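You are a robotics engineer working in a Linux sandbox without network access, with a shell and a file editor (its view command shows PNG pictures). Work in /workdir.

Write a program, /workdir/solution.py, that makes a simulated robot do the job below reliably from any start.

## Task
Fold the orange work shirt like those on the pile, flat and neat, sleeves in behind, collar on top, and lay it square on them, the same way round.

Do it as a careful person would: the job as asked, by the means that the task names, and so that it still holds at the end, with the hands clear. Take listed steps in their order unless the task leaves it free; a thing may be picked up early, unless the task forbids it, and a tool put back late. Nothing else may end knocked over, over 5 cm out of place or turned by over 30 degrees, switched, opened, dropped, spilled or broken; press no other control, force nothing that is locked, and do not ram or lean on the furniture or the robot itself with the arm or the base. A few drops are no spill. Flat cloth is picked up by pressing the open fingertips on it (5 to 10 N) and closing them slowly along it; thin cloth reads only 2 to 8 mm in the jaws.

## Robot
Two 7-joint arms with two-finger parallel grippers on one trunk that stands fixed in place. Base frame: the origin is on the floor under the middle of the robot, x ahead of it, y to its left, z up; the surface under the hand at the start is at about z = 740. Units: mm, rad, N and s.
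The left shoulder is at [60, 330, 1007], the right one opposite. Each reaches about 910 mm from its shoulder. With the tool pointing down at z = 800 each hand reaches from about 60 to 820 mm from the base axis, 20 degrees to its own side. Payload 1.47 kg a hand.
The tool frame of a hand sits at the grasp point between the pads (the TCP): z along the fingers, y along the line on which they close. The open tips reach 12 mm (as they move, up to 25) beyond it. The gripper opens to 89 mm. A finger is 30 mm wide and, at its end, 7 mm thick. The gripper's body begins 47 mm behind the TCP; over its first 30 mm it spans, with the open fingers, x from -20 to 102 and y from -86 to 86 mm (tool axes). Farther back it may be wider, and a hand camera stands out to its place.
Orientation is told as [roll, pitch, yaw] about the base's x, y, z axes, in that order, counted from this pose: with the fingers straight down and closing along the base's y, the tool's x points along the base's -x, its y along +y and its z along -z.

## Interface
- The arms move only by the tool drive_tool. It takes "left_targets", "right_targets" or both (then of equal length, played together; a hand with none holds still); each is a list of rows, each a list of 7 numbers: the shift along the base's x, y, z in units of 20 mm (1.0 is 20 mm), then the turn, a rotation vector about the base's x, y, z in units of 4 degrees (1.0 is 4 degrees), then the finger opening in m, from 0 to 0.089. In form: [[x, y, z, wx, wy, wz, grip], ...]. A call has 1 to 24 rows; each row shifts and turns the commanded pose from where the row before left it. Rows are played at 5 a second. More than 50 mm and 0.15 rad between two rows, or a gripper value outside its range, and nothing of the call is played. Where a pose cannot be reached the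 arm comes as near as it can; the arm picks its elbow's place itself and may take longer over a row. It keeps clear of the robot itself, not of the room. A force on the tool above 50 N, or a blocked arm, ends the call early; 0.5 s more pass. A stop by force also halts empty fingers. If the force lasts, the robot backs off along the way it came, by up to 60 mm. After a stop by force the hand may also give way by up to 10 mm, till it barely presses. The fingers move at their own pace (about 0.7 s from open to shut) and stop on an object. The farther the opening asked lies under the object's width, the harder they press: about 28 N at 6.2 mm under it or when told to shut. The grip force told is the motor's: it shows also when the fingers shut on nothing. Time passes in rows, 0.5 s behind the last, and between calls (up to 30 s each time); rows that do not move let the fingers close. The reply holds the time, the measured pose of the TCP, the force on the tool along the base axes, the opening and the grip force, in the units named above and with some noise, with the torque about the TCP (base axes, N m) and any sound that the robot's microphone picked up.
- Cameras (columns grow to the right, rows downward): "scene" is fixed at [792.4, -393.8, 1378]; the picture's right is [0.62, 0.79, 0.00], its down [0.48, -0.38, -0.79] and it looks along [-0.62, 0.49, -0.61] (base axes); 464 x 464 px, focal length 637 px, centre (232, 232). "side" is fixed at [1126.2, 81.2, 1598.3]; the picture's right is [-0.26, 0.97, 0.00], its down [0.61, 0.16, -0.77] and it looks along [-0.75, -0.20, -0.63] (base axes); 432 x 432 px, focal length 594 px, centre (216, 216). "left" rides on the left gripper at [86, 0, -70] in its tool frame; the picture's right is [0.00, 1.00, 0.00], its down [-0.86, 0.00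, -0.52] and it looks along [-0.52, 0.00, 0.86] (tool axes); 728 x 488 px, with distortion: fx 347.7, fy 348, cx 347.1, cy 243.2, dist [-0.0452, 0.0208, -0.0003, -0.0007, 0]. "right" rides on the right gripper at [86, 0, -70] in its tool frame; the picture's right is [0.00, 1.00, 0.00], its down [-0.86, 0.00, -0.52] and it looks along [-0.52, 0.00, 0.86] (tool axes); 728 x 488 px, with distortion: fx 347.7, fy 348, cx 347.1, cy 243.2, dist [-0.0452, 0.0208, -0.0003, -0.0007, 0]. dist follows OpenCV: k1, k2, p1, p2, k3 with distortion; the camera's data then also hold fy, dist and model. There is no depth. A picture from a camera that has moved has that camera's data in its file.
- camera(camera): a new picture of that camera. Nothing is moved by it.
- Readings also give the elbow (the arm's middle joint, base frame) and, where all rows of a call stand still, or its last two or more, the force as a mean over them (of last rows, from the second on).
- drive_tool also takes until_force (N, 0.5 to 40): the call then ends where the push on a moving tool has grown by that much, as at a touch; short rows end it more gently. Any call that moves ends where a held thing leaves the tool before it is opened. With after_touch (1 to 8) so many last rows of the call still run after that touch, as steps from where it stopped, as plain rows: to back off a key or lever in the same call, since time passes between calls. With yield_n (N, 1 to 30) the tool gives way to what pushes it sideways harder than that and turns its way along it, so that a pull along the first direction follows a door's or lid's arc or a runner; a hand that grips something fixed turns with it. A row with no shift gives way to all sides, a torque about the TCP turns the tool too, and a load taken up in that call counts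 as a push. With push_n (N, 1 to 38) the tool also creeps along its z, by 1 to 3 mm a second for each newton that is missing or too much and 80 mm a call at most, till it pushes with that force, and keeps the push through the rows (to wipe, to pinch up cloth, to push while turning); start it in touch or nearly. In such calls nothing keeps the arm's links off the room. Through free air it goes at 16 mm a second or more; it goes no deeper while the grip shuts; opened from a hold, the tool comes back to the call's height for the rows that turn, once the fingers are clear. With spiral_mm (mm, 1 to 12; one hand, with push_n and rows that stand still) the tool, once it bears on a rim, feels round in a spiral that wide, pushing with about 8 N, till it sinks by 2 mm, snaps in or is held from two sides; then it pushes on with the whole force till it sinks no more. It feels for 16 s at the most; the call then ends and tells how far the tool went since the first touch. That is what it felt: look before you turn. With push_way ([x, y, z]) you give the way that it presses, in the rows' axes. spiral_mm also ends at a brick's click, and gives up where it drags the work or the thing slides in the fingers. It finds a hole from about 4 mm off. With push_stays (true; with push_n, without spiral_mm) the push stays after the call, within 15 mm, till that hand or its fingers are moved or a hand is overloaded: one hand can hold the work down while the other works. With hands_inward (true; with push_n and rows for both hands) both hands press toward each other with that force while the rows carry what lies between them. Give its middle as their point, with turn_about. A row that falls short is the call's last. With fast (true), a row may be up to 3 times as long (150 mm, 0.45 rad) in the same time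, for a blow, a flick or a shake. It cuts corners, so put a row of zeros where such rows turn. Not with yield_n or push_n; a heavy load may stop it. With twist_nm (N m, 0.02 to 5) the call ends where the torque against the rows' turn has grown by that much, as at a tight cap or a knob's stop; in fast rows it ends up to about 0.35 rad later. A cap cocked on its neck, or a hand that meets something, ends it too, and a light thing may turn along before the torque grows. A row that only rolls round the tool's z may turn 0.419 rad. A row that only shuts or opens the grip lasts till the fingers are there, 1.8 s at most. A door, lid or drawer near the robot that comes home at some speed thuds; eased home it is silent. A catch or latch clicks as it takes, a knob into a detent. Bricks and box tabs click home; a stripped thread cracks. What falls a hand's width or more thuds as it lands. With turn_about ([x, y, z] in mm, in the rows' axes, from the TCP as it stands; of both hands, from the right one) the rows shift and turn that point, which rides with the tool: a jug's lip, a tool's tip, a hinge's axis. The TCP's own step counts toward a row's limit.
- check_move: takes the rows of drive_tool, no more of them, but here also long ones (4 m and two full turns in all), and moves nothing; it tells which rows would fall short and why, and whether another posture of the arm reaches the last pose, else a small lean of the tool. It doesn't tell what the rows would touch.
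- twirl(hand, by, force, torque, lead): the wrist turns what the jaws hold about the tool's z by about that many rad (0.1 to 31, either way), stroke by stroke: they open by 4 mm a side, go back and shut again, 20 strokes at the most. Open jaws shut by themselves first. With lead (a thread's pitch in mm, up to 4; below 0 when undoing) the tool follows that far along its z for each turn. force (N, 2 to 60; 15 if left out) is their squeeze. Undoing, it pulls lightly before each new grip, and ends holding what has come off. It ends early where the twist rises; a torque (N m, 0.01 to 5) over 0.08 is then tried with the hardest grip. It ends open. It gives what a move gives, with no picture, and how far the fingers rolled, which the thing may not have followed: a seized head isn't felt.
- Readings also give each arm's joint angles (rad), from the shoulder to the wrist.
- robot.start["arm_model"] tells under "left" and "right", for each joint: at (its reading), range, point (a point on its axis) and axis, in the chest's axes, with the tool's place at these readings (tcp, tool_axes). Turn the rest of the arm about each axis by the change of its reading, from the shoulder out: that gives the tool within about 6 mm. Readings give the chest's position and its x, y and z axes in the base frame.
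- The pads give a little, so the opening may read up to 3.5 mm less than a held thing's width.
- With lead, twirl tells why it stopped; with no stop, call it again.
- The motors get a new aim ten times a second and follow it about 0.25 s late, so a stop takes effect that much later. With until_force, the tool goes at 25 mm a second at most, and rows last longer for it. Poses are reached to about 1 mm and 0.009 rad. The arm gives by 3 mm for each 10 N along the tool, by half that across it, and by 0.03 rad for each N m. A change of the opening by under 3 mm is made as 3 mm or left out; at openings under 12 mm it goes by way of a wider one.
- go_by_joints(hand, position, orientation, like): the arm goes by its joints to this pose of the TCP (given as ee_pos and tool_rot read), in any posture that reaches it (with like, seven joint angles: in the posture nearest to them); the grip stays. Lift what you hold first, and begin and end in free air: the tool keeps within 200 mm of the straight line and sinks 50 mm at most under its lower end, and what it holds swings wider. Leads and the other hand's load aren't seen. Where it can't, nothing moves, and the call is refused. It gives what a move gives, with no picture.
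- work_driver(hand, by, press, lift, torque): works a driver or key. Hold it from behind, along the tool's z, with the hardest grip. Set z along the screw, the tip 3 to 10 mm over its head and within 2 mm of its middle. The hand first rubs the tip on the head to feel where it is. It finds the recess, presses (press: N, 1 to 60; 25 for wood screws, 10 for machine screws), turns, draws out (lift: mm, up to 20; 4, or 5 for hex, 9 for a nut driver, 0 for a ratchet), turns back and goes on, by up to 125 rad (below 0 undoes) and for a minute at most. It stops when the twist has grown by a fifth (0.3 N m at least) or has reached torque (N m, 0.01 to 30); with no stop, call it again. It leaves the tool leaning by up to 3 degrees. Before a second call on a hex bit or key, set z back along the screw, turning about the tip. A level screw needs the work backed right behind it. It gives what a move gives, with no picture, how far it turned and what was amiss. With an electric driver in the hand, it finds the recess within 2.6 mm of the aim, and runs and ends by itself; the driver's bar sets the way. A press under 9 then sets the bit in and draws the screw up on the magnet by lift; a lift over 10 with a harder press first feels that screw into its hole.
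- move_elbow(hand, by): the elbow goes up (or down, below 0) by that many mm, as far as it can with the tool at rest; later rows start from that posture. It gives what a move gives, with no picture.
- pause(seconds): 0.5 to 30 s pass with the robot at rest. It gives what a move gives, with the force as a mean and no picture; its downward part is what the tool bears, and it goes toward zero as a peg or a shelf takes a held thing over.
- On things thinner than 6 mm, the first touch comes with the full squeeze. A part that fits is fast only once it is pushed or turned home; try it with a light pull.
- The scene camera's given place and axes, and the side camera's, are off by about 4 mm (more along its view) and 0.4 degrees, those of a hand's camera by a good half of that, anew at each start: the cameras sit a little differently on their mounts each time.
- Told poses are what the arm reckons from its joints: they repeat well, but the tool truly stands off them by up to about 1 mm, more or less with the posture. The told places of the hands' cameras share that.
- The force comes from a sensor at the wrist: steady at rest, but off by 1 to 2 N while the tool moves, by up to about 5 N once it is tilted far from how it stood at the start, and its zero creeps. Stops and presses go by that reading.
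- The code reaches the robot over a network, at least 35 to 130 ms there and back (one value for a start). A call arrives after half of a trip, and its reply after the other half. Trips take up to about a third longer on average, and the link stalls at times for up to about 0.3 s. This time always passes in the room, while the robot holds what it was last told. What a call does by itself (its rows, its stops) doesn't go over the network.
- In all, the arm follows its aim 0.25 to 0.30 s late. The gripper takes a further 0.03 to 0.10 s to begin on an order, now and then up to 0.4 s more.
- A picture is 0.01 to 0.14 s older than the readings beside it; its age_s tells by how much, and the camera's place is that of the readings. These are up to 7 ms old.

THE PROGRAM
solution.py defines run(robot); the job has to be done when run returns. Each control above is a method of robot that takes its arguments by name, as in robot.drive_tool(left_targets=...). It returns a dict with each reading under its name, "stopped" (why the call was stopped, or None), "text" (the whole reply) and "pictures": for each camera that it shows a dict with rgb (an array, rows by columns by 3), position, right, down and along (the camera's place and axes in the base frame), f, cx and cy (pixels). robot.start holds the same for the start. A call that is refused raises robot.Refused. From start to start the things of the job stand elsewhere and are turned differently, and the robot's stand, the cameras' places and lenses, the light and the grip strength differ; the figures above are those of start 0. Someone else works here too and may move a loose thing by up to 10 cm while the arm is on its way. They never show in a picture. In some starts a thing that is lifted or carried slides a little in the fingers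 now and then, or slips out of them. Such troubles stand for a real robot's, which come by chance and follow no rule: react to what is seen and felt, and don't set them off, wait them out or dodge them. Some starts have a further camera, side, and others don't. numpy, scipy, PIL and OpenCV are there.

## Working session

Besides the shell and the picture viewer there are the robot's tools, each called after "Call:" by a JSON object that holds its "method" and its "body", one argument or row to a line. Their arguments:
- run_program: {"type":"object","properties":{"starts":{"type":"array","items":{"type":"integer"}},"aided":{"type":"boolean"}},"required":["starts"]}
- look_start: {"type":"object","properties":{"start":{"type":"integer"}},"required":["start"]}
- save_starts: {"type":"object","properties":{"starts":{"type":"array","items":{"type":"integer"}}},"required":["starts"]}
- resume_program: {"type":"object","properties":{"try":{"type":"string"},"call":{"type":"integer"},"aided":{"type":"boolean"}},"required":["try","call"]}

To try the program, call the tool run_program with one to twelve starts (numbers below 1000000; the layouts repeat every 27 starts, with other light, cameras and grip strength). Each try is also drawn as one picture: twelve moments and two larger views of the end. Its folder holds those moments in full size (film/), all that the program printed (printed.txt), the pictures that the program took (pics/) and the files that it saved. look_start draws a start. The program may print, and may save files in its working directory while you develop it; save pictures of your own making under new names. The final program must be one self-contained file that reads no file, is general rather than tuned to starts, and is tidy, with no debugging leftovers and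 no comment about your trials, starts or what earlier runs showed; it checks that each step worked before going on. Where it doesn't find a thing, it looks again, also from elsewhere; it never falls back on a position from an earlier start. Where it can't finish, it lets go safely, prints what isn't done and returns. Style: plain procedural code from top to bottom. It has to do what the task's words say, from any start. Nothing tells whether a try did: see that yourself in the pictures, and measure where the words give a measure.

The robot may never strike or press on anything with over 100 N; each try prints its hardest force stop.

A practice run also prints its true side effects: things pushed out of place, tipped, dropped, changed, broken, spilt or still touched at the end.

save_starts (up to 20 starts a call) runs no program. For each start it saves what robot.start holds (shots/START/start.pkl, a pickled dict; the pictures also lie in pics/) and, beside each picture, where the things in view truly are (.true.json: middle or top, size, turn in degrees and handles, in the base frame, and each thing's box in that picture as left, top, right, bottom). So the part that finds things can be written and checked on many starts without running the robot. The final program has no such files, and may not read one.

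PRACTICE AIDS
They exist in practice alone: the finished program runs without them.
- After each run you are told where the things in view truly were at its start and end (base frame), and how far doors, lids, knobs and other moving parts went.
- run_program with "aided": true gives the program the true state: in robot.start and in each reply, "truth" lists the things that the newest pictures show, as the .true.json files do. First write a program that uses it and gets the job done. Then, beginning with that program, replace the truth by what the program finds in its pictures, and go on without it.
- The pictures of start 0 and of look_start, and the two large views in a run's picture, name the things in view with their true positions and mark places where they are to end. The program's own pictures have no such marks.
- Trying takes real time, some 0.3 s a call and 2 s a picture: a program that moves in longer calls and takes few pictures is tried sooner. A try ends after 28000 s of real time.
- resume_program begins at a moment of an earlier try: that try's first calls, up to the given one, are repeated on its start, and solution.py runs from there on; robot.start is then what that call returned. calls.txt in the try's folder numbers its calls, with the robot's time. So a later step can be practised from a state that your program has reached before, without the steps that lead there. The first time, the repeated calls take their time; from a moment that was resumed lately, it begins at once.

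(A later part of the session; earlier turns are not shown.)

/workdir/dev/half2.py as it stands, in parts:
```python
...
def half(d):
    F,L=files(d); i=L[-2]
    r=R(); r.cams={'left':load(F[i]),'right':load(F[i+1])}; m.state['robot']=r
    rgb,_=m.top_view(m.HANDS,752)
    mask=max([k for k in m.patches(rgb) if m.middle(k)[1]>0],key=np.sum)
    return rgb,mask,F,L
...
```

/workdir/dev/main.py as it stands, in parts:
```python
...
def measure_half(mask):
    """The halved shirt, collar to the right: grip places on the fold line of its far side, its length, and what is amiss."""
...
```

Call:
{"method": "run_program", "body": {
  "starts": [81003,81005,81010,81011,81012,81014,81017,81018,81019,81021,81024,81026]
}}

```text
start 81003: the program ran to its end; ended at 167 s after 88 calls; force stops 0; side effects: none; picture: runs/074_start81003/film.png
truly, at the start (base frame, mm): orange work shirt middle [433.0, 113.0, 759.0], its own corners (two of the hem, then the upper outer ends) [[395.0, 360.0, 742.0], [317.0, -80.0, 745.0], [489.0, -78.0, 741.0], [485.0, 306.0, 741.0]], the middle of its top edge [535.0, 74.0, 742.0], 37% lying open; folded orange work shirt middle [519.0, -437.0, 789.0], turned -78.0 degrees; folded orange work shirt middle [527.0, -429.0, 769.0], turned -77.0 degrees; folded orange work shirt middle [523.0, -433.0, 749.0], turned -80.0 degrees
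truly, at the end (base frame, mm): orange work shirt middle [518.0, -439.0, 810.0], its own corners (two of the hem, then the upper outer ends) [[634.0, -379.0, 811.0], [647.0, -453.0, 804.0], [575.0, -360.0, 800.0], [569.0, -452.0, 820.0]], the middle of its top edge [700.0, -390.0, 802.0], 30% lying open

start 81005: the program ran to its end; ended at 158 s after 90 calls; force stops 0; side effects: none; picture: runs/074_start81005/film.png
truly, at the start (base frame, mm): orange work shirt middle [461.0, 65.0, 759.0], its own corners (two of the hem, then the upper outer ends) [[477.0, 315.0, 742.0], [307.0, -99.0, 745.0], [476.0, -133.0, 741.0], [554.0, 243.0, 741.0]], the middle of its top edge [553.0, 6.0, 742.0], 37% lying open; folded orange work shirt middle [504.0, -442.0, 789.0], turned -72.0 degrees; folded orange work shirt middle [510.0, -440.0, 769.0], turned -71.0 degrees; folded orange work shirt middle [507.0, -444.0, 749.0], turned -74.0 degrees
truly, at the end (base frame, mm): orange work shirt middle [508.0, -445.0, 810.0], its own corners (two of the hem, then the upper outer ends) [[619.0, -374.0, 800.0], [647.0, -434.0, 802.0], [546.0, -361.0, 800.0], [558.0, -435.0, 813.0]], the middle of its top edge [684.0, -378.0, 801.0], 29% lying open; folded orange work shirt middle [515.0, -441.0, 789.0], turned -70.0 degrees

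start 81010: the program ran to its end; ended at 166 s after 89 calls; force stops 0; side effects: none; picture: runs/074_start81010/film.png
truly, at the start (base frame, mm): orange work shirt middle [463.0, 65.0, 759.0], its own corners (two of the hem, then the upper outer ends) [[358.0, 292.0, 742.0], [404.0, -153.0, 745.0], [569.0, -104.0, 741.0], [460.0, 265.0, 741.0]], the middle of its top edge [572.0, 55.0, 742.0], 37% lying open; folded orange work shirt middle [604.0, -431.0, 789.0], turned -90.0 degrees; folded orange work shirt middle [615.0, -424.0, 769.0], turned -89.0 degrees; folded orange work shirt middle [611.0, -433.0, 749.0], turned -92.0 degrees
truly, at the end (base frame, mm): orange work shirt middle [598.0, -444.0, 810.0], its own corners (two of the hem, then the upper outer ends) [[734.0, -403.0, 800.0], [730.0, -461.0, 802.0], [676.0, -363.0, 800.0], [641.0, -477.0, 808.0]], the middle of its top edge [783.0, -456.0, 800.0], 28% lying open; folded orange work shirt middle [602.0, -441.0, 789.0], turned -91.0 degrees

start 81011: the program ran to its end; ended at 159 s after 92 calls; force stops 0; side effects: none; picture: runs/074_start81011/film.png
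truly, at the start (base frame, mm): orange work shirt middle [518.0, 26.0, 759.0], its own corners (two of the hem, then the upper outer ends) [[509.0, 275.0, 742.0], [381.0, -153.0, 745.0], [553.0, -170.0, 741.0], [593.0, 212.0, 741.0]], the middle of its top edge [616.0, -25.0, 742.0], 37% lying open
truly, at the end (base frame, mm): orange work shirt middle [505.0, -568.0, 810.0], its own corners (two of the hem, then the upper outer ends) [[619.0, -505.0, 800.0], [642.0, -572.0, 801.0], [541.0, -494.0, 800.0], [566.0, -561.0, 817.0]], the middle of its top edge [686.0, -517.0, 800.0], 30% lying open; folded orange work shirt middle [516.0, -562.0, 789.0], turned -72.0 degrees

start 81012: the program ran to its end; ended at 159 s after 88 calls; force stops 0; side effects: none; picture: runs/074_start81012/film.png
truly, at the start (base frame, mm): orange work shirt middle [579.0, 85.0, 759.0], its own corners (two of the hem, then the upper outer ends) [[560.0, 335.0, 742.0], [448.0, -98.0, 745.0], [620.0, -110.0, 741.0], [646.0, 274.0, 741.0]], the middle of its top edge [677.0, 38.0, 742.0], 37% lying open; folded orange work shirt middle [601.0, -459.0, 789.0], turned -89.0 degrees; folded orange work shirt middle [611.0, -450.0, 769.0], turned -88.0 degrees; folded orange work shirt middle [608.0, -459.0, 749.0], turned -91.0 degrees
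truly, at the end (base frame, mm): orange work shirt middle [596.0, -454.0, 810.0], its own corners (two of the hem, then the upper outer ends) [[729.0, -443.0, 800.0], [714.0, -508.0, 804.0], [660.0, -401.0, 800.0], [651.0, -504.0, 814.0]], the middle of its top edge [782.0, -449.0, 800.0], 29% lying open; folded orange work shirt middle [601.0, -457.0, 789.0], turned -91.0 degrees

start 81014: the program ran to its end; ended at 172 s after 93 calls; force stops 0; side effects: none; picture: runs/074_start81014/film.png
truly, at the start (base frame, mm): orange work shirt middle [451.0, -83.0, 759.0], its own corners (two of the hem, then the upper outer ends) [[332.0, 137.0, 742.0], [407.0, -304.0, 745.0], [568.0, -244.0, 741.0], [436.0, 116.0, 741.0]], the middle of its top edge [561.0, -86.0, 742.0], 37% lying open; folded orange work shirt middle [454.0, -578.0, 789.0], turned -99.0 degrees; folded orange work shirt middle [466.0, -581.0, 769.0], turned -98.0 degrees; folded orange work shirt middle [459.0, -584.0, 749.0], turned -100.0 degrees
truly, at the end (base frame, mm): orange work shirt middle [446.0, -578.0, 810.0], its own corners (two of the hem, then the upper outer ends) [[584.0, -571.0, 800.0], [560.0, -622.0, 803.0], [525.0, -521.0, 800.0], [488.0, -624.0, 809.0]], the middle of its top edge [628.0, -610.0, 800.0], 29% lying open; folded orange work shirt middle [453.0, -581.0, 789.0], turned -99.0 degrees

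start 81017: the program ran to its end; ended at 157 s after 88 calls; force stops 0; side effects: none; picture: runs/074_start81017/film.png
truly, at the start (base frame, mm): orange work shirt middle [488.0, 48.0, 759.0], its own corners (two of the hem, then the upper outer ends) [[419.0, 288.0, 742.0], [396.0, -158.0, 745.0], [567.0, -135.0, 741.0], [516.0, 246.0, 741.0]], the middle of its top edge [594.0, 22.0, 742.0], 37% lying open; folded orange work shirt middle [473.0, -483.0, 789.0], turned -75.0 degrees; folded orange work shirt middle [479.0, -478.0, 769.0], turned -74.0 degrees; folded orange work shirt middle [476.0, -482.0, 749.0], turned -77.0 degrees
truly, at the end (base frame, mm): orange work shirt middle [479.0, -474.0, 810.0], its own corners (two of the hem, then the upper outer ends) [[586.0, -393.0, 800.0], [600.0, -452.0, 804.0], [540.0, -371.0, 800.0], [533.0, -499.0, 813.0]], the middle of its top edge [661.0, -424.0, 801.0], 29% lying open; folded orange work shirt middle [486.0, -477.0, 789.0], turned -73.0 degrees

start 81018: the program ran to its end; ended at 153 s after 84 calls; force stops 0; side effects: none; picture: runs/074_start81018/film.png
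truly, at the start (base frame, mm): orange work shirt middle [452.0, 96.0, 759.0], its own corners (two of the hem, then the upper outer ends) [[367.0, 331.0, 742.0], [374.0, -116.0, 745.0], [543.0, -81.0, 741.0], [466.0, 295.0, 741.0]], the middle of its top edge [559.0, 77.0, 742.0], 37% lying open
truly, at the end (base frame, mm): orange work shirt middle [524.0, -432.0, 810.0], its own corners (two of the hem, then the upper outer ends) [[661.0, -423.0, 801.0], [650.0, -485.0, 803.0], [624.0, -378.0, 800.0], [541.0, -481.0, 812.0]], the middle of its top edge [705.0, -466.0, 800.0], 29% lying open; folded orange work shirt middle [531.0, -436.0, 789.0], turned -102.0 degrees

start 81019: the program ran to its end; ended at 170 s after 93 calls; force stops 0; side effects: none; picture: runs/074_start81019/film.png
truly, at the start (base frame, mm): orange work shirt middle [386.0, -1.0, 759.0], its own corners (two of the hem, then the upper outer ends) [[270.0, 221.0, 742.0], [339.0, -221.0, 745.0], [501.0, -163.0, 741.0], [373.0, 199.0, 741.0]], the middle of its top edge [496.0, -5.0, 742.0], 37% lying open; folded orange work shirt middle [530.0, -524.0, 789.0], turned -99.0 degrees
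truly, at the end (base frame, mm): orange work shirt middle [526.0, -520.0, 810.0], its own corners (two of the hem, then the upper outer ends) [[659.0, -510.0, 800.0], [637.0, -566.0, 805.0], [609.0, -468.0, 800.0], [562.0, -543.0, 810.0]], the middle of its top edge [713.0, -546.0, 801.0], 29% lying open; folded orange work shirt middle [535.0, -525.0, 789.0], turned -98.0 degrees

start 81021: the program ran to its end; ended at 165 s after 90 calls; force stops 0; side effects: none; picture: runs/074_start81021/film.png
truly, at the start (base frame, mm): orange work shirt middle [452.0, 15.0, 759.0], its own corners (two of the hem, then the upper outer ends) [[318.0, 226.0, 742.0], [423.0, -208.0, 745.0], [580.0, -137.0, 741.0], [423.0, 213.0, 741.0]], the middle of its top edge [561.0, 21.0, 742.0], 37% lying open
truly, at the end (base frame, mm): orange work shirt middle [530.0, -505.0, 809.0], its own corners (two of the hem, then the upper outer ends) [[661.0, -496.0, 800.0], [653.0, -561.0, 802.0], [596.0, -453.0, 800.0], [581.0, -562.0, 807.0]], the middle of its top edge [714.0, -522.0, 800.0], 29% lying open; folded orange work shirt middle [537.0, -505.0, 789.0], turned -96.0 degrees

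start 81024: the program ran to its end; ended at 167 s after 92 calls; force stops 0; side effects: none; picture: runs/074_start81024/film.png
truly, at the start (base frame, mm): orange work shirt middle [418.0, -77.0, 759.0], its own corners (two of the hem, then the upper outer ends) [[364.0, 167.0, 742.0], [314.0, -277.0, 745.0], [486.0, -264.0, 741.0], [458.0, 119.0, 741.0]], the middle of its top edge [522.0, -109.0, 742.0], 37% lying open; folded orange work shirt middle [534.0, -613.0, 789.0], turned -73.0 degrees; folded orange work shirt middle [540.0, -611.0, 769.0], turned -72.0 degrees; folded orange work shirt middle [537.0, -615.0, 749.0], turned -74.0 degrees
truly, at the end (base frame, mm): orange work shirt middle [539.0, -607.0, 810.0], its own corners (two of the hem, then the upper outer ends) [[656.0, -534.0, 800.0], [663.0, -593.0, 802.0], [588.0, -523.0, 800.0], [596.0, -632.0, 808.0]], the middle of its top edge [714.0, -542.0, 800.0], 29% lying open; folded orange work shirt middle [542.0, -608.0, 789.0], turned -72.0 degrees

start 81026: the program ran to its end; ended at 165 s after 88 calls; force stops 0; side effects: none; picture: runs/074_start81026/film.png
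truly, at the start (base frame, mm): orange work shirt middle [466.0, 96.0, 759.0], its own corners (two of the hem, then the upper outer ends) [[390.0, 334.0, 742.0], [382.0, -113.0, 745.0], [552.0, -84.0, 741.0], [488.0, 295.0, 741.0]], the middle of its top edge [573.0, 74.0, 742.0], 37% lying open
truly, at the end (base frame, mm): orange work shirt middle [599.0, -435.0, 810.0], its own corners (two of the hem, then the upper outer ends) [[709.0, -368.0, 800.0], [732.0, -420.0, 804.0], [661.0, -340.0, 800.0], [636.0, -466.0, 814.0]], the middle of its top edge [777.0, -378.0, 800.0], 29% lying open; folded orange work shirt middle [607.0, -435.0, 789.0], turned -73.0 degrees
```

```bash
cd /workdir && python3 dev/fin2.py runs/074_*; cat runs/074_*/printed.txt | head
```

```text
074_start81003   pile [353. 280.] shirt [367. 288.] end [367. 289.] beyond[near,right,far,left] [ 2.  6. 12.  2.] collar off 4 
074_start81005   pile [353. 280.] shirt [363. 283.] end [362. 283.] beyond[near,right,far,left] [-4.  2. 14.  2.] collar off -3 
074_start81010   pile [355. 282.] shirt [365. 281.] end [364. 282.] beyond[near,right,far,left] [-6.  2. 16. -3.] collar off -12 
074_start81011   pile [356. 280.] shirt [373. 291.] end [373. 291.] beyond[near,right,far,left] [ 6. 10. 16.  4.] collar off -6 
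074_start81012   pile [350. 278.] shirt [367. 286.] end [368. 284.] beyond[near,right,far,left] [ 0.  0. 18. 10.] collar off -2 
074_start81014   pile [359. 286.] shirt [374. 287.] end [373. 288.] beyond[near,right,far,left] [-3. -1. 18.  3.] collar off -5 
074_start81017   pile [353. 279.] shirt [369. 277.] end [365. 277.] beyond[near,right,far,left] [ 1. -3. 14.  1.] collar off -6 
074_start81018   pile [352. 280.] shirt [361. 281.] end [361. 281.] beyond[near,right,far,left] [-2. -2. 12.  3.] collar off 4 
074_start81019   pile [355. 284.] shirt [371. 287.] end [374. 287.] beyond[near,right,far,left] [ 3.  2. 14.  3.] collar off 3 
074_start81021   pile [358. 285.] shirt [376. 293.] end [376. 292.] beyond[near,right,far,left] [ 1.  4. 18.  5.] collar off -4 
074_start81024   pile [357. 283.] shirt [367. 290.] end [366. 290.] beyond[near,right,far,left] [-6.  3. 16.  5.] collar off -3 
074_start81026   pile [356. 283.] shirt [365. 282.] end [367. 283.] beyond[near,right,far,left] [-3. -3. 12.  2.] collar off -0 
```

View /tmp/e.png

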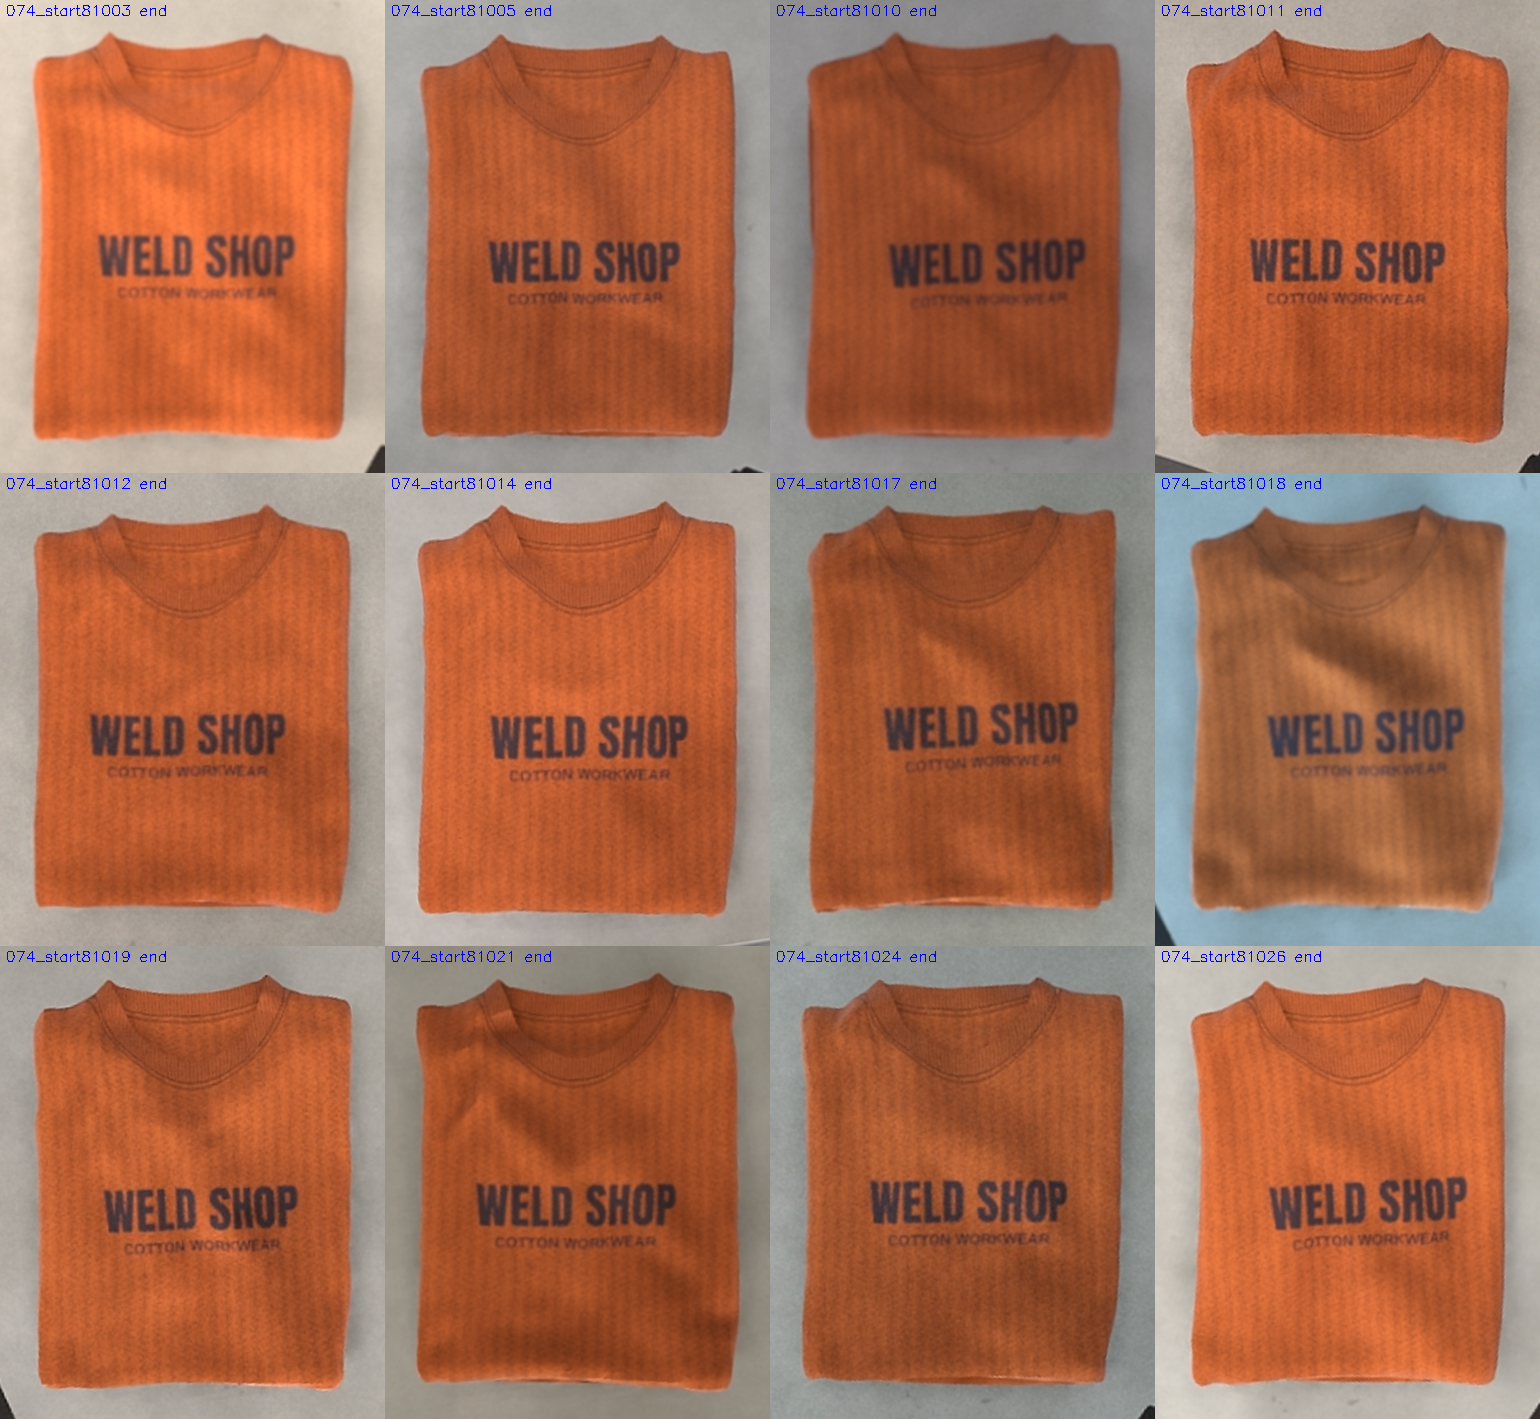

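Call:
{"method": "run_program", "body": {
  "starts": [135000,135001,135002,135004,135006,135007,135008,135009,135013,135015,135016,135020]
}}

```text
start 135000: the program ran to its end; ended at 166 s after 93 calls; force stops 0; side effects: none; picture: runs/075_start135000/film.png
truly, at the start (base frame, mm): orange work shirt middle [408.0, -37.0, 759.0], its own corners (two of the hem, then the upper outer ends) [[287.0, 182.0, 742.0], [366.0, -258.0, 745.0], [527.0, -197.0, 741.0], [391.0, 163.0, 741.0]], the middle of its top edge [518.0, -38.0, 742.0], 37% lying open; folded orange work shirt middle [506.0, -603.0, 789.0], turned -84.0 degrees; folded orange work shirt middle [515.0, -589.0, 769.0], turned -83.0 degrees; folded orange work shirt middle [511.0, -597.0, 749.0], turned -85.0 degrees
truly, at the end (base frame, mm): orange work shirt middle [499.0, -605.0, 810.0], its own corners (two of the hem, then the upper outer ends) [[619.0, -569.0, 800.0], [641.0, -632.0, 801.0], [558.0, -533.0, 800.0], [553.0, -633.0, 808.0]], the middle of its top edge [684.0, -581.0, 801.0], 29% lying open; folded orange work shirt middle [507.0, -606.0, 789.0], turned -83.0 degrees

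start 135001: the program ran to its end; ended at 169 s after 93 calls; force stops 0; side effects: none; picture: runs/075_start135001/film.png
truly, at the start (base frame, mm): orange work shirt middle [405.0, -105.0, 759.0], its own corners (two of the hem, then the upper outer ends) [[355.0, 140.0, 742.0], [298.0, -304.0, 745.0], [470.0, -293.0, 741.0], [448.0, 90.0, 741.0]], the middle of its top edge [509.0, -139.0, 742.0], 37% lying open; folded orange work shirt middle [546.0, -624.0, 789.0], turned -75.0 degrees; folded orange work shirt middle [552.0, -620.0, 769.0], turned -73.0 degrees
truly, at the end (base frame, mm): orange work shirt middle [540.0, -621.0, 810.0], its own corners (two of the hem, then the upper outer ends) [[650.0, -564.0, 801.0], [666.0, -607.0, 802.0], [598.0, -538.0, 800.0], [581.0, -645.0, 818.0]], the middle of its top edge [719.0, -566.0, 800.0], 30% lying open; folded orange work shirt middle [549.0, -620.0, 789.0], turned -74.0 degrees

start 135002: the program ran to its end; ended at 158 s after 91 calls; force stops 0; side effects: none; picture: runs/075_start135002/film.png
truly, at the start (base frame, mm): orange work shirt middle [397.0, -33.0, 759.0], its own corners (two of the hem, then the upper outer ends) [[317.0, 204.0, 742.0], [316.0, -243.0, 745.0], [485.0, -211.0, 741.0], [415.0, 167.0, 741.0]], the middle of its top edge [504.0, -53.0, 742.0], 37% lying open; folded orange work shirt middle [469.0, -537.0, 789.0], turned -93.0 degrees; folded orange work shirt middle [482.0, -532.0, 769.0], turned -92.0 degrees; folded orange work shirt middle [475.0, -542.0, 749.0], turned -94.0 degrees
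truly, at the end (base frame, mm): orange work shirt middle [455.0, -549.0, 810.0], its own corners (two of the hem, then the upper outer ends) [[584.0, -536.0, 800.0], [579.0, -592.0, 802.0], [510.0, -489.0, 800.0], [499.0, -591.0, 808.0]], the middle of its top edge [644.0, -554.0, 801.0], 29% lying open; folded orange work shirt middle [463.0, -544.0, 789.0], turned -90.0 degrees

start 135004: the program ran to its end; ended at 171 s after 95 calls; force stops 0; side effects: none; picture: runs/075_start135004/film.png
truly, at the start (base frame, mm): orange work shirt middle [457.0, -74.0, 759.0], its own corners (two of the hem, then the upper outer ends) [[415.0, 172.0, 742.0], [343.0, -269.0, 745.0], [515.0, -265.0, 741.0], [507.0, 119.0, 741.0]], the middle of its top edge [559.0, -112.0, 742.0], 37% lying open; folded orange work shirt middle [440.0, -601.0, 789.0], turned -85.0 degrees; folded orange work shirt middle [449.0, -588.0, 769.0], turned -84.0 degrees; folded orange work shirt middle [445.0, -597.0, 749.0], turned -87.0 degrees
truly, at the end (base frame, mm): orange work shirt middle [432.0, -604.0, 809.0], its own corners (two of the hem, then the upper outer ends) [[565.0, -547.0, 800.0], [564.0, -603.0, 802.0], [511.0, -523.0, 800.0], [469.0, -637.0, 808.0]], the middle of its top edge [616.0, -584.0, 800.0], 29% lying open; folded orange work shirt middle [441.0, -604.0, 789.0], turned -85.0 degrees

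start 135006: the program ran to its end; ended at 156 s after 89 calls; force stops 0; side effects: none; picture: runs/075_start135006/film.png
truly, at the start (base frame, mm): orange work shirt middle [421.0, 74.0, 759.0], its own corners (two of the hem, then the upper outer ends) [[362.0, 317.0, 742.0], [322.0, -128.0, 745.0], [494.0, -111.0, 741.0], [457.0, 271.0, 741.0]], the middle of its top edge [526.0, 44.0, 742.0], 37% lying open; folded orange work shirt middle [496.0, -504.0, 789.0], turned -78.0 degrees; folded orange work shirt middle [504.0, -495.0, 769.0], turned -77.0 degrees
truly, at the end (base frame, mm): orange work shirt middle [490.0, -501.0, 810.0], its own corners (two of the hem, then the upper outer ends) [[604.0, -448.0, 800.0], [631.0, -517.0, 803.0], [547.0, -424.0, 800.0], [542.0, -536.0, 809.0]], the middle of its top edge [673.0, -460.0, 800.0], 29% lying open; folded orange work shirt middle [501.0, -502.0, 789.0], turned -78.0 degrees

start 135007: the program ran to its end; ended at 162 s after 92 calls; force stops 0; side effects: none; picture: runs/075_start135007/film.png
truly, at the start (base frame, mm): orange work shirt middle [491.0, -19.0, 759.0], its own corners (two of the hem, then the upper outer ends) [[394.0, 212.0, 742.0], [425.0, -234.0, 745.0], [592.0, -190.0, 741.0], [495.0, 181.0, 741.0]], the middle of its top edge [600.0, -32.0, 742.0], 37% lying open; folded orange work shirt middle [459.0, -523.0, 789.0], turned -94.0 degrees; folded orange work shirt middle [472.0, -521.0, 769.0], turned -93.0 degrees; folded orange work shirt middle [465.0, -530.0, 749.0], turned -95.0 degrees
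truly, at the end (base frame, mm): orange work shirt middle [448.0, -525.0, 810.0], its own corners (two of the hem, then the upper outer ends) [[578.0, -500.0, 800.0], [569.0, -570.0, 804.0], [520.0, -461.0, 800.0], [494.0, -580.0, 808.0]], the middle of its top edge [637.0, -531.0, 800.0], 29% lying open; folded orange work shirt middle [459.0, -526.0, 789.0], turned -93.0 degrees

start 135008: the program ran to its end; ended at 164 s after 88 calls; force stops 0; side effects: none; picture: runs/075_start135008/film.png
truly, at the start (base frame, mm): orange work shirt middle [544.0, 87.0, 759.0], its own corners (two of the hem, then the upper outer ends) [[520.0, 336.0, 742.0], [418.0, -99.0, 745.0], [590.0, -106.0, 741.0], [607.0, 277.0, 741.0]], the middle of its top edge [644.0, 43.0, 742.0], 37% lying open; folded orange work shirt middle [570.0, -438.0, 789.0], turned -101.0 degrees; folded orange work shirt middle [582.0, -439.0, 769.0], turned -100.0 degrees; folded orange work shirt middle [575.0, -441.0, 749.0], turned -103.0 degrees
truly, at the end (base frame, mm): orange work shirt middle [558.0, -444.0, 809.0], its own corners (two of the hem, then the upper outer ends) [[698.0, -440.0, 800.0], [680.0, -497.0, 802.0], [642.0, -396.0, 800.0], [595.0, -497.0, 808.0]], the middle of its top edge [742.0, -476.0, 800.0], 29% lying open; folded orange work shirt middle [568.0, -442.0, 789.0], turned -101.0 degrees

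start 135009: the program ran to its end; ended at 169 s after 95 calls; force stops 0; side effects: none; picture: runs/075_start135009/film.png
truly, at the start (base frame, mm): orange work shirt middle [413.0, -117.0, 759.0], its own corners (two of the hem, then the upper outer ends) [[331.0, 120.0, 742.0], [333.0, -327.0, 745.0], [502.0, -295.0, 741.0], [430.0, 83.0, 741.0]], the middle of its top edge [520.0, -137.0, 742.0], 37% lying open; folded orange work shirt middle [510.0, -597.0, 789.0], turned -94.0 degrees; folded orange work shirt middle [522.0, -594.0, 769.0], turned -93.0 degrees; folded orange work shirt middle [516.0, -603.0, 749.0], turned -95.0 degrees
truly, at the end (base frame, mm): orange work shirt middle [506.0, -605.0, 810.0], its own corners (two of the hem, then the upper outer ends) [[647.0, -552.0, 800.0], [633.0, -622.0, 803.0], [594.0, -538.0, 800.0], [540.0, -639.0, 808.0]], the middle of its top edge [691.0, -612.0, 795.0], 28% lying open; folded orange work shirt middle [502.0, -603.0, 789.0], turned -93.0 degrees

start 135013: the program ran to its end; ended at 156 s after 87 calls; force stops 0; side effects: none; picture: runs/075_start135013/film.png
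truly, at the start (base frame, mm): orange work shirt middle [455.0, 110.0, 759.0], its own corners (two of the hem, then the upper outer ends) [[394.0, 352.0, 742.0], [357.0, -93.0, 745.0], [529.0, -75.0, 741.0], [489.0, 307.0, 741.0]], the middle of its top edge [561.0, 81.0, 742.0], 37% lying open; folded orange work shirt middle [559.0, -437.0, 789.0], turned -75.0 degrees; folded orange work shirt middle [566.0, -432.0, 769.0], turned -74.0 degrees; folded orange work shirt middle [563.0, -436.0, 749.0], turned -77.0 degrees
truly, at the end (base frame, mm): orange work shirt middle [560.0, -445.0, 809.0], its own corners (two of the hem, then the upper outer ends) [[669.0, -389.0, 800.0], [700.0, -444.0, 802.0], [609.0, -365.0, 800.0], [618.0, -460.0, 810.0]], the middle of its top edge [735.0, -382.0, 800.0], 30% lying open; folded orange work shirt middle [569.0, -439.0, 789.0], turned -73.0 degrees

start 135015: the program ran to its end; ended at 164 s after 89 calls; force stops 0; side effects: none; picture: runs/075_start135015/film.png
truly, at the start (base frame, mm): orange work shirt middle [420.0, 57.0, 759.0], its own corners (two of the hem, then the upper outer ends) [[302.0, 277.0, 742.0], [376.0, -164.0, 745.0], [537.0, -104.0, 741.0], [405.0, 256.0, 741.0]], the middle of its top edge [530.0, 54.0, 742.0], 36% lying open; folded orange work shirt middle [494.0, -476.0, 789.0], turned -86.0 degrees; folded orange work shirt middle [504.0, -463.0, 769.0], turned -84.0 degrees
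truly, at the end (base frame, mm): orange work shirt middle [491.0, -478.0, 811.0], its own corners (two of the hem, then the upper outer ends) [[613.0, -413.0, 800.0], [596.0, -456.0, 804.0], [565.0, -394.0, 800.0], [486.0, -482.0, 817.0]], the middle of its top edge [676.0, -470.0, 800.0], 29% lying open; folded orange work shirt middle [496.0, -480.0, 789.0], turned -85.0 degrees

start 135016: the program ran to its end; ended at 166 s after 90 calls; force stops 0; side effects: none; picture: runs/075_start135016/film.png
truly, at the start (base frame, mm): orange work shirt middle [446.0, 63.0, 759.0], its own corners (two of the hem, then the upper outer ends) [[347.0, 292.0, 742.0], [382.0, -153.0, 745.0], [549.0, -108.0, 741.0], [448.0, 263.0, 741.0]], the middle of its top edge [555.0, 51.0, 742.0], 37% lying open; folded orange work shirt middle [484.0, -460.0, 789.0], turned -94.0 degrees; folded orange work shirt middle [497.0, -458.0, 769.0], turned -93.0 degrees; folded orange work shirt middle [490.0, -467.0, 749.0], turned -96.0 degrees
truly, at the end (base frame, mm): orange work shirt middle [469.0, -469.0, 809.0], its own corners (two of the hem, then the upper outer ends) [[611.0, -421.0, 800.0], [581.0, -471.0, 804.0], [559.0, -399.0, 801.0], [505.0, -507.0, 808.0]], the middle of its top edge [655.0, -487.0, 801.0], 29% lying open; folded orange work shirt middle [476.0, -468.0, 789.0], turned -93.0 degrees

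start 135020: the program ran to its end; ended at 175 s after 90 calls; force stops 0; side effects: none; picture: runs/075_start135020/film.png
truly, at the start (base frame, mm): orange work shirt middle [458.0, -15.0, 759.0], its own corners (two of the hem, then the upper outer ends) [[403.0, 229.0, 742.0], [357.0, -216.0, 745.0], [528.0, -201.0, 741.0], [497.0, 181.0, 741.0]], the middle of its top edge [563.0, -47.0, 742.0], 37% lying open; folded orange work shirt middle [567.0, -546.0, 789.0], turned -103.0 degrees
truly, at the end (base frame, mm): orange work shirt middle [568.0, -553.0, 810.0], its own corners (two of the hem, then the upper outer ends) [[700.0, -557.0, 804.0], [678.0, -625.0, 804.0], [654.0, -508.0, 800.0], [609.0, -596.0, 809.0]], the middle of its top edge [748.0, -593.0, 800.0], 29% lying open; folded orange work shirt middle [570.0, -550.0, 789.0], turned -102.0 degrees
```

```bash
cd /workdir && python3 dev/fin2.py runs/075_*; cat runs/075_*/printed.txt | head
```

```text
075_start135000  pile [354. 281.] shirt [366. 285.] end [365. 285.] beyond[near,right,far,left] [-0.  1. 12.  3.] collar off -0 
075_start135001  pile [355. 282.] shirt [374. 281.] end [373. 281.] beyond[near,right,far,left] [ 3. -2. 16.  3.] collar off -1 
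075_start135002  pile [358. 282.] shirt [375. 290.] end [377. 289.] beyond[near,right,far,left] [ 6.  6. 12.  2.] collar off -6 
075_start135004  pile [351. 280.] shirt [364. 280.] end [363. 282.] beyond[near,right,far,left] [ 1.  1. 14.  3.] collar off 2 
075_start135006  pile [355. 282.] shirt [371. 289.] end [371. 288.] beyond[near,right,far,left] [ 2.  1. 14.  6.] collar off -1 
075_start135007  pile [352. 280.] shirt [370. 282.] end [371. 283.] beyond[near,right,far,left] [ 6.  0. 12.  4.] collar off 0 
075_start135008  pile [357. 284.] shirt [371. 291.] end [372. 291.] beyond[near,right,far,left] [ 1.  7. 14.  1.] collar off 1 
075_start135009  pile [354. 280.] shirt [364. 285.] end [364. 286.] beyond[near,right,far,left] [2. 2. 8. 4.] collar off 2 
075_start135013  pile [356. 284.] shirt [368. 294.] end [368. 293.] beyond[near,right,far,left] [ 0.  6. 12.  4.] collar off 4 
075_start135015  pile [350. 278.] shirt [362. 287.] end [361. 288.] beyond[near,right,far,left] [ 0. -2. 14. 12.] collar off -15 
075_start135016  pile [351. 278.] shirt [364. 281.] end [364. 280.] beyond[near,right,far,left] [ 7.  1. 10.  2.] collar off -5 
075_start135020  pile [356. 283.] shirt [369. 286.] end [371. 286.] beyond[near,right,far,left] [-5.  6. 19. -2.] collar off -3 
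```

View /tmp/e.png

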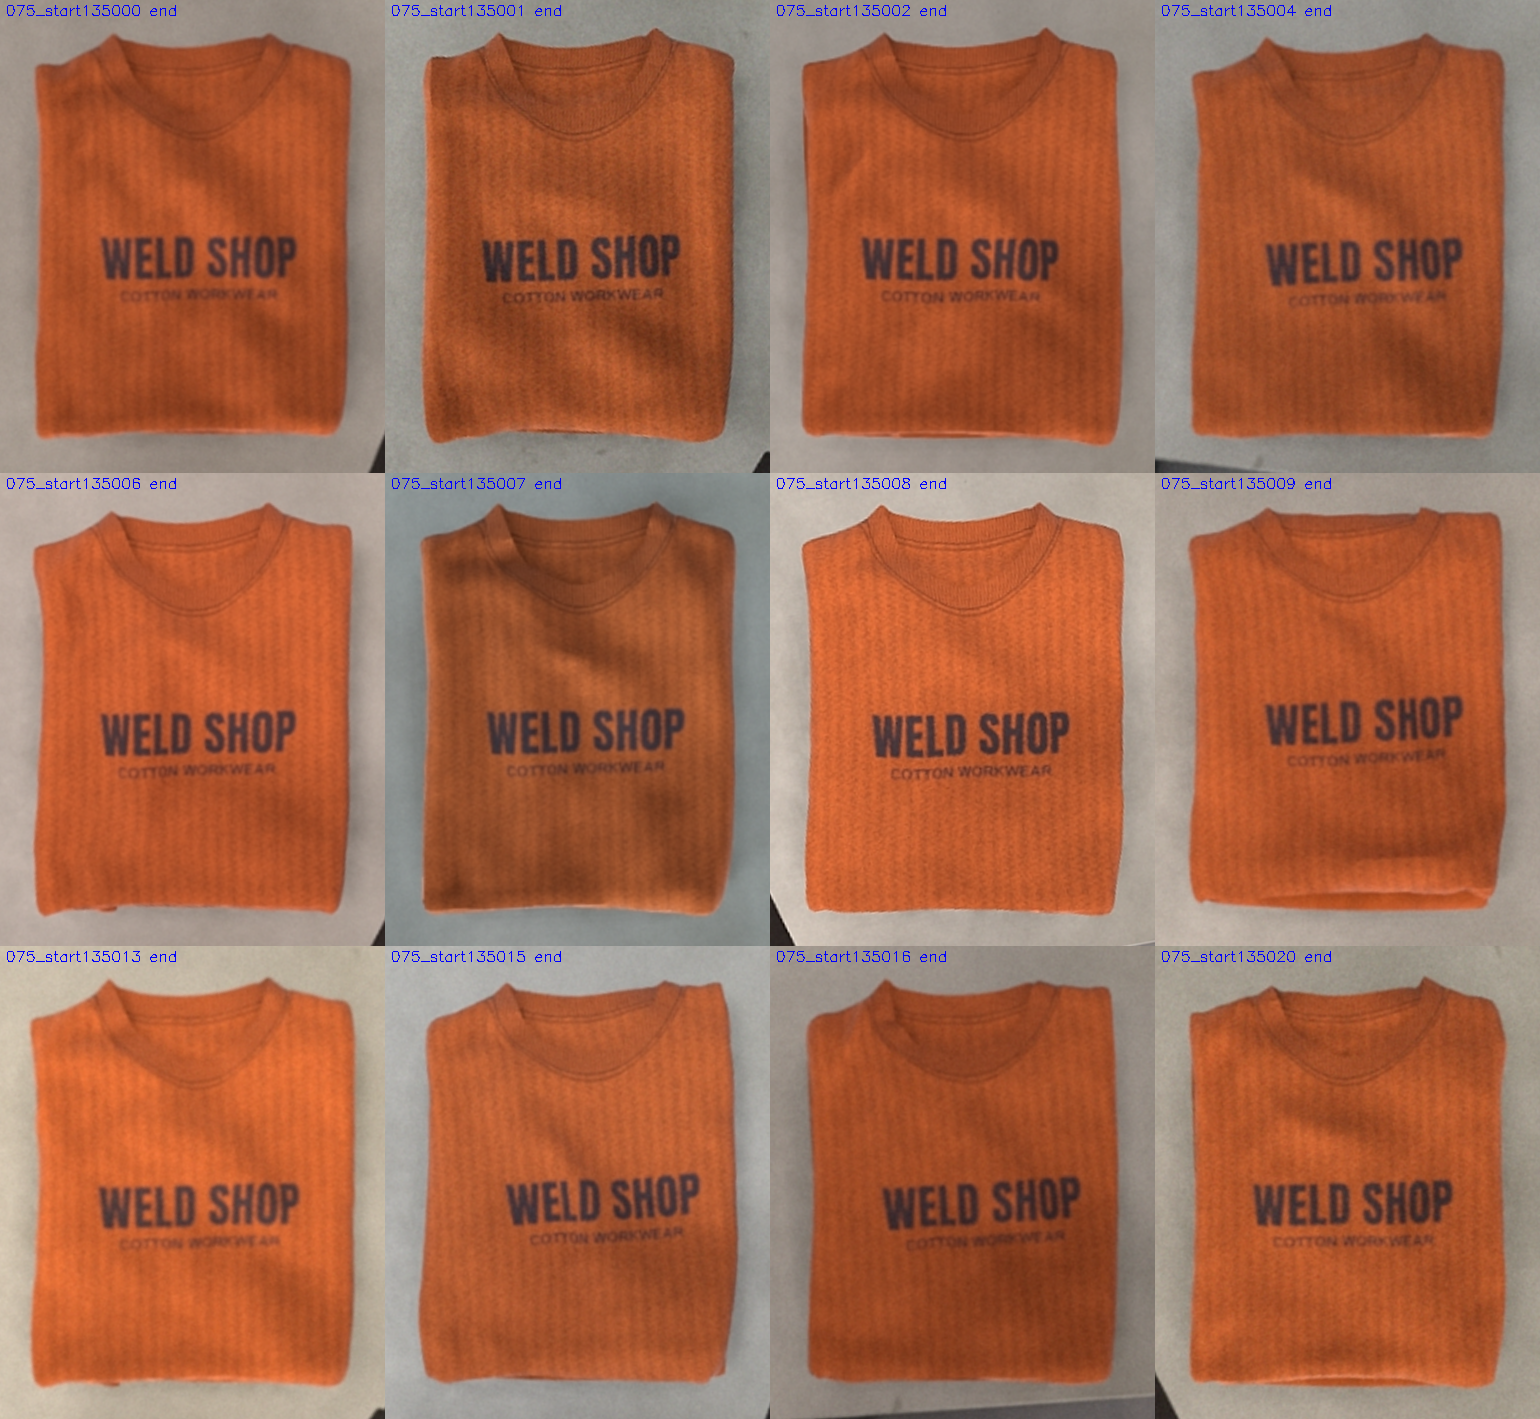

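```bash
cd /workdir && python3 - <<'EOF'
import cv2,glob,numpy as np
d='runs/075_start135009'
F=sorted(f for f in glob.glob(d+'/pics/*right*.png'))
a=cv2.imread(F[-1]); a=cv2.resize(a[60:400,200:500],None,fx=2,fy=2,interpolation=cv2.INTER_CUBIC)
f=cv2.imread(d+'/film.png'); print(f.shape)
import sys; sys.path.insert(0,'dev')
import half2,main as m
rgb,mask,_,_=half2.half(d); print(m.measure_half(mask))
h=cv2.resize(rgb[100:440,250:510,::-1],None,fx=2,fy=2,interpolation=cv2.INTER_CUBIC)
e=cv2.resize(cv2.imread(sorted(glob.glob(d+'/film/*'))[-1]),None,fx=1,fy=1); print(e.shape)
e=cv2.resize(e,(int(e.shape[1]*680/e.shape[0]),680))[:,:700]
cv2.imwrite('/tmp/a.png',np.hstack([a,h,e]))
EOF
```

```text
(1000, 1280, 3)
({'left': array([698.9530831 , 318.11833998]), 'right': array([673.8942341 ,  76.02374871])}, np.float64(360.9079659104034), None)
(400, 640, 3)
```

View /tmp/a.png

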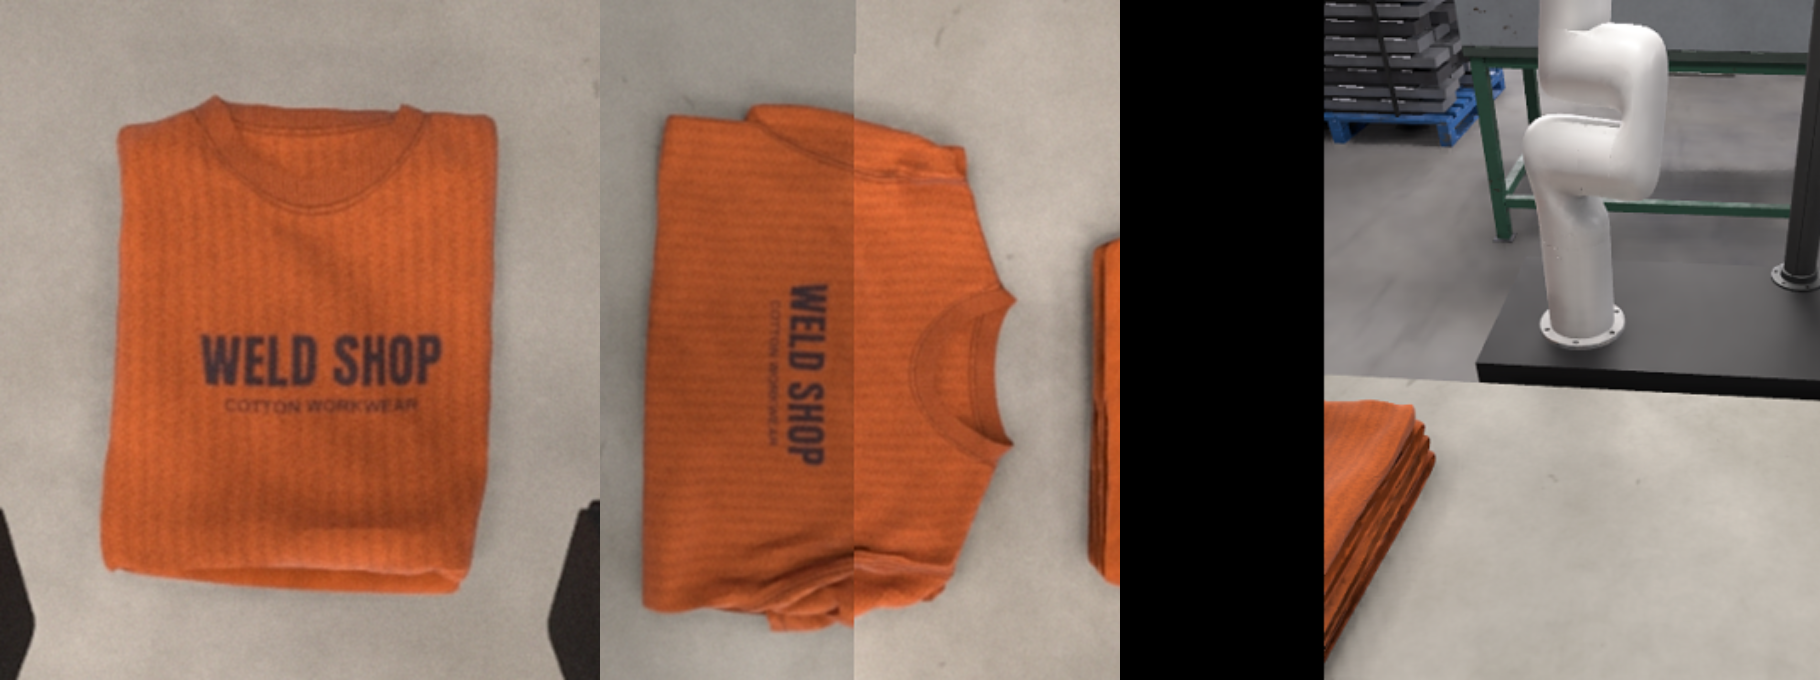

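```bash
cd /workdir && cmp solution.py dev/main_074.py && echo same && wc solution.py && ls runs | tail -30 && cat dev/fin2.py
```

```text
same
  666  4066 30078 solution.py
073_start54016
073_start54017
073_start54022
073_start54023
073_start789121
073_start891233
074_start81003
074_start81005
074_start81010
074_start81011
074_start81012
074_start81014
074_start81017
074_start81018
074_start81019
074_start81021
074_start81024
074_start81026
075_start135000
075_start135001
075_start135002
075_start135004
075_start135006
075_start135007
075_start135008
075_start135009
075_start135013
075_start135015
075_start135016
075_start135020
"""From a run's own pictures: the last view of the folded shirt, and how it lay against the pile's outline."""
import sys,glob,json,cv2,numpy as np
sys.path.insert(0,'/workdir/dev')
import main as m
from PIL import Image
class R:
    def camera(self,camera): return {"pictures":{camera:self.cam}}
def load(f):
    c={k:(np.array(v) if isinstance(v,list) else v) for k,v in json.load(open(f[:-3]+'json')).items()}
    c['rgb']=np.array(Image.open(f).convert('RGB')); return c
def view(f,z):
    r=R(); r.cam=load(f); m.state['robot']=r
    rgb,_=m.top_view(['right'],z)
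    mask=min(m.patches(rgb),key=lambda k:np.linalg.norm(m.middle(k)-r.cam['position'][:2]))
    e=m.outline(mask); t=(cv2.minAreaRect(e.astype(np.float32))[2]+45)%90-45
    ax=np.array([m.heading(t),m.heading(t+90)]); lo,hi=(e@ax.T).min(0),(e@ax.T).max(0)
    return r.cam,mask,(lo+hi)/2@ax,t,hi-lo
def draw(cam,z,c,t,sz,name):
    S=1.1
    a,b=np.meshgrid(np.arange(215,-215,-1/S),np.arange(175,-175,-1/S),indexing='ij')
    P3=np.dstack([c[0]+a*np.cos(np.radians(t))-b*np.sin(np.radians(t)),c[1]+a*np.sin(np.radians(t))+b*np.cos(np.radians(t)),np.full(a.shape,z)])
    u,v=m.project(cam,P3); o=cv2.remap(cam['rgb'][...,::-1].copy(),u,v,cv2.INTER_CUBIC)
    P=lambda a,b:(int((175-b)*S),int((215-a)*S))
    if sz is not None:
        for sa in (-1,1):
            for q in np.arange(-sz[1]/2,sz[1]/2,10): cv2.circle(o,P(sa*sz[0]/2,q),1,(255,0,0),-1)
            for q in np.arange(-sz[0]/2,sz[0]/2,10): cv2.circle(o,P(q,sa*sz[1]/2),1,(255,0,0),-1)
        cv2.line(o,P(215,0),P(150,0),(255,0,0),1)
    cv2.putText(o,name,(5,15),0,.5,(255,0,0),1)
    return o
A,B=[],[]
for d in sys.argv[1:]:
    F=[f for f in sorted(glob.glob(d+'/pics/*.png')) if not f.split('/')[-1].startswith('000') and ('left' in f or 'right' in f)]
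    L=[i for i,f in enumerate(F) if 'left' in f.split('/')[-1]]
    try:
        j=len(L)-1
        while L[j]-L[j-1]==2: j-=1
        _,pm,c,t,sz=view(F[L[j]-1],791); cam,fm,_,_,fs=view(F[L[-1]+3],809)
        beyond,off,cw=m.measure_folded(fm,m.outline(pm),t)
        cam2,_,c2,t2,es=view(F[-1],809)
        print("%-16s pile %s shirt %s end %s beyond[near,right,far,left] %s collar off %.0f"%(d.split('/')[-1],sz.round(),fs.round(),es.round(),beyond.round(),off),open(d+'/printed.txt').read().strip()[-150:] if 'Not done' in open(d+'/printed.txt').read() else '')
        A.append(draw(cam,809,c,t,sz,d.split('/')[-1])); B.append(draw(cam2,809,c2,t2,None,d.split('/')[-1]+' end'))
    except Exception as e: print(d,'??',repr(e),open(d+'/printed.txt').read()[-200:])
for ims,out in ((A,'/tmp/s.png'),(B,'/tmp/e.png')):
    while len(ims)%4: ims.append(np.zeros_like(ims[0]))
    cv2.imwrite(out,np.vstack([np.hstack(ims[k:k+4]) for k in range(0,len(ims),4)]))
```

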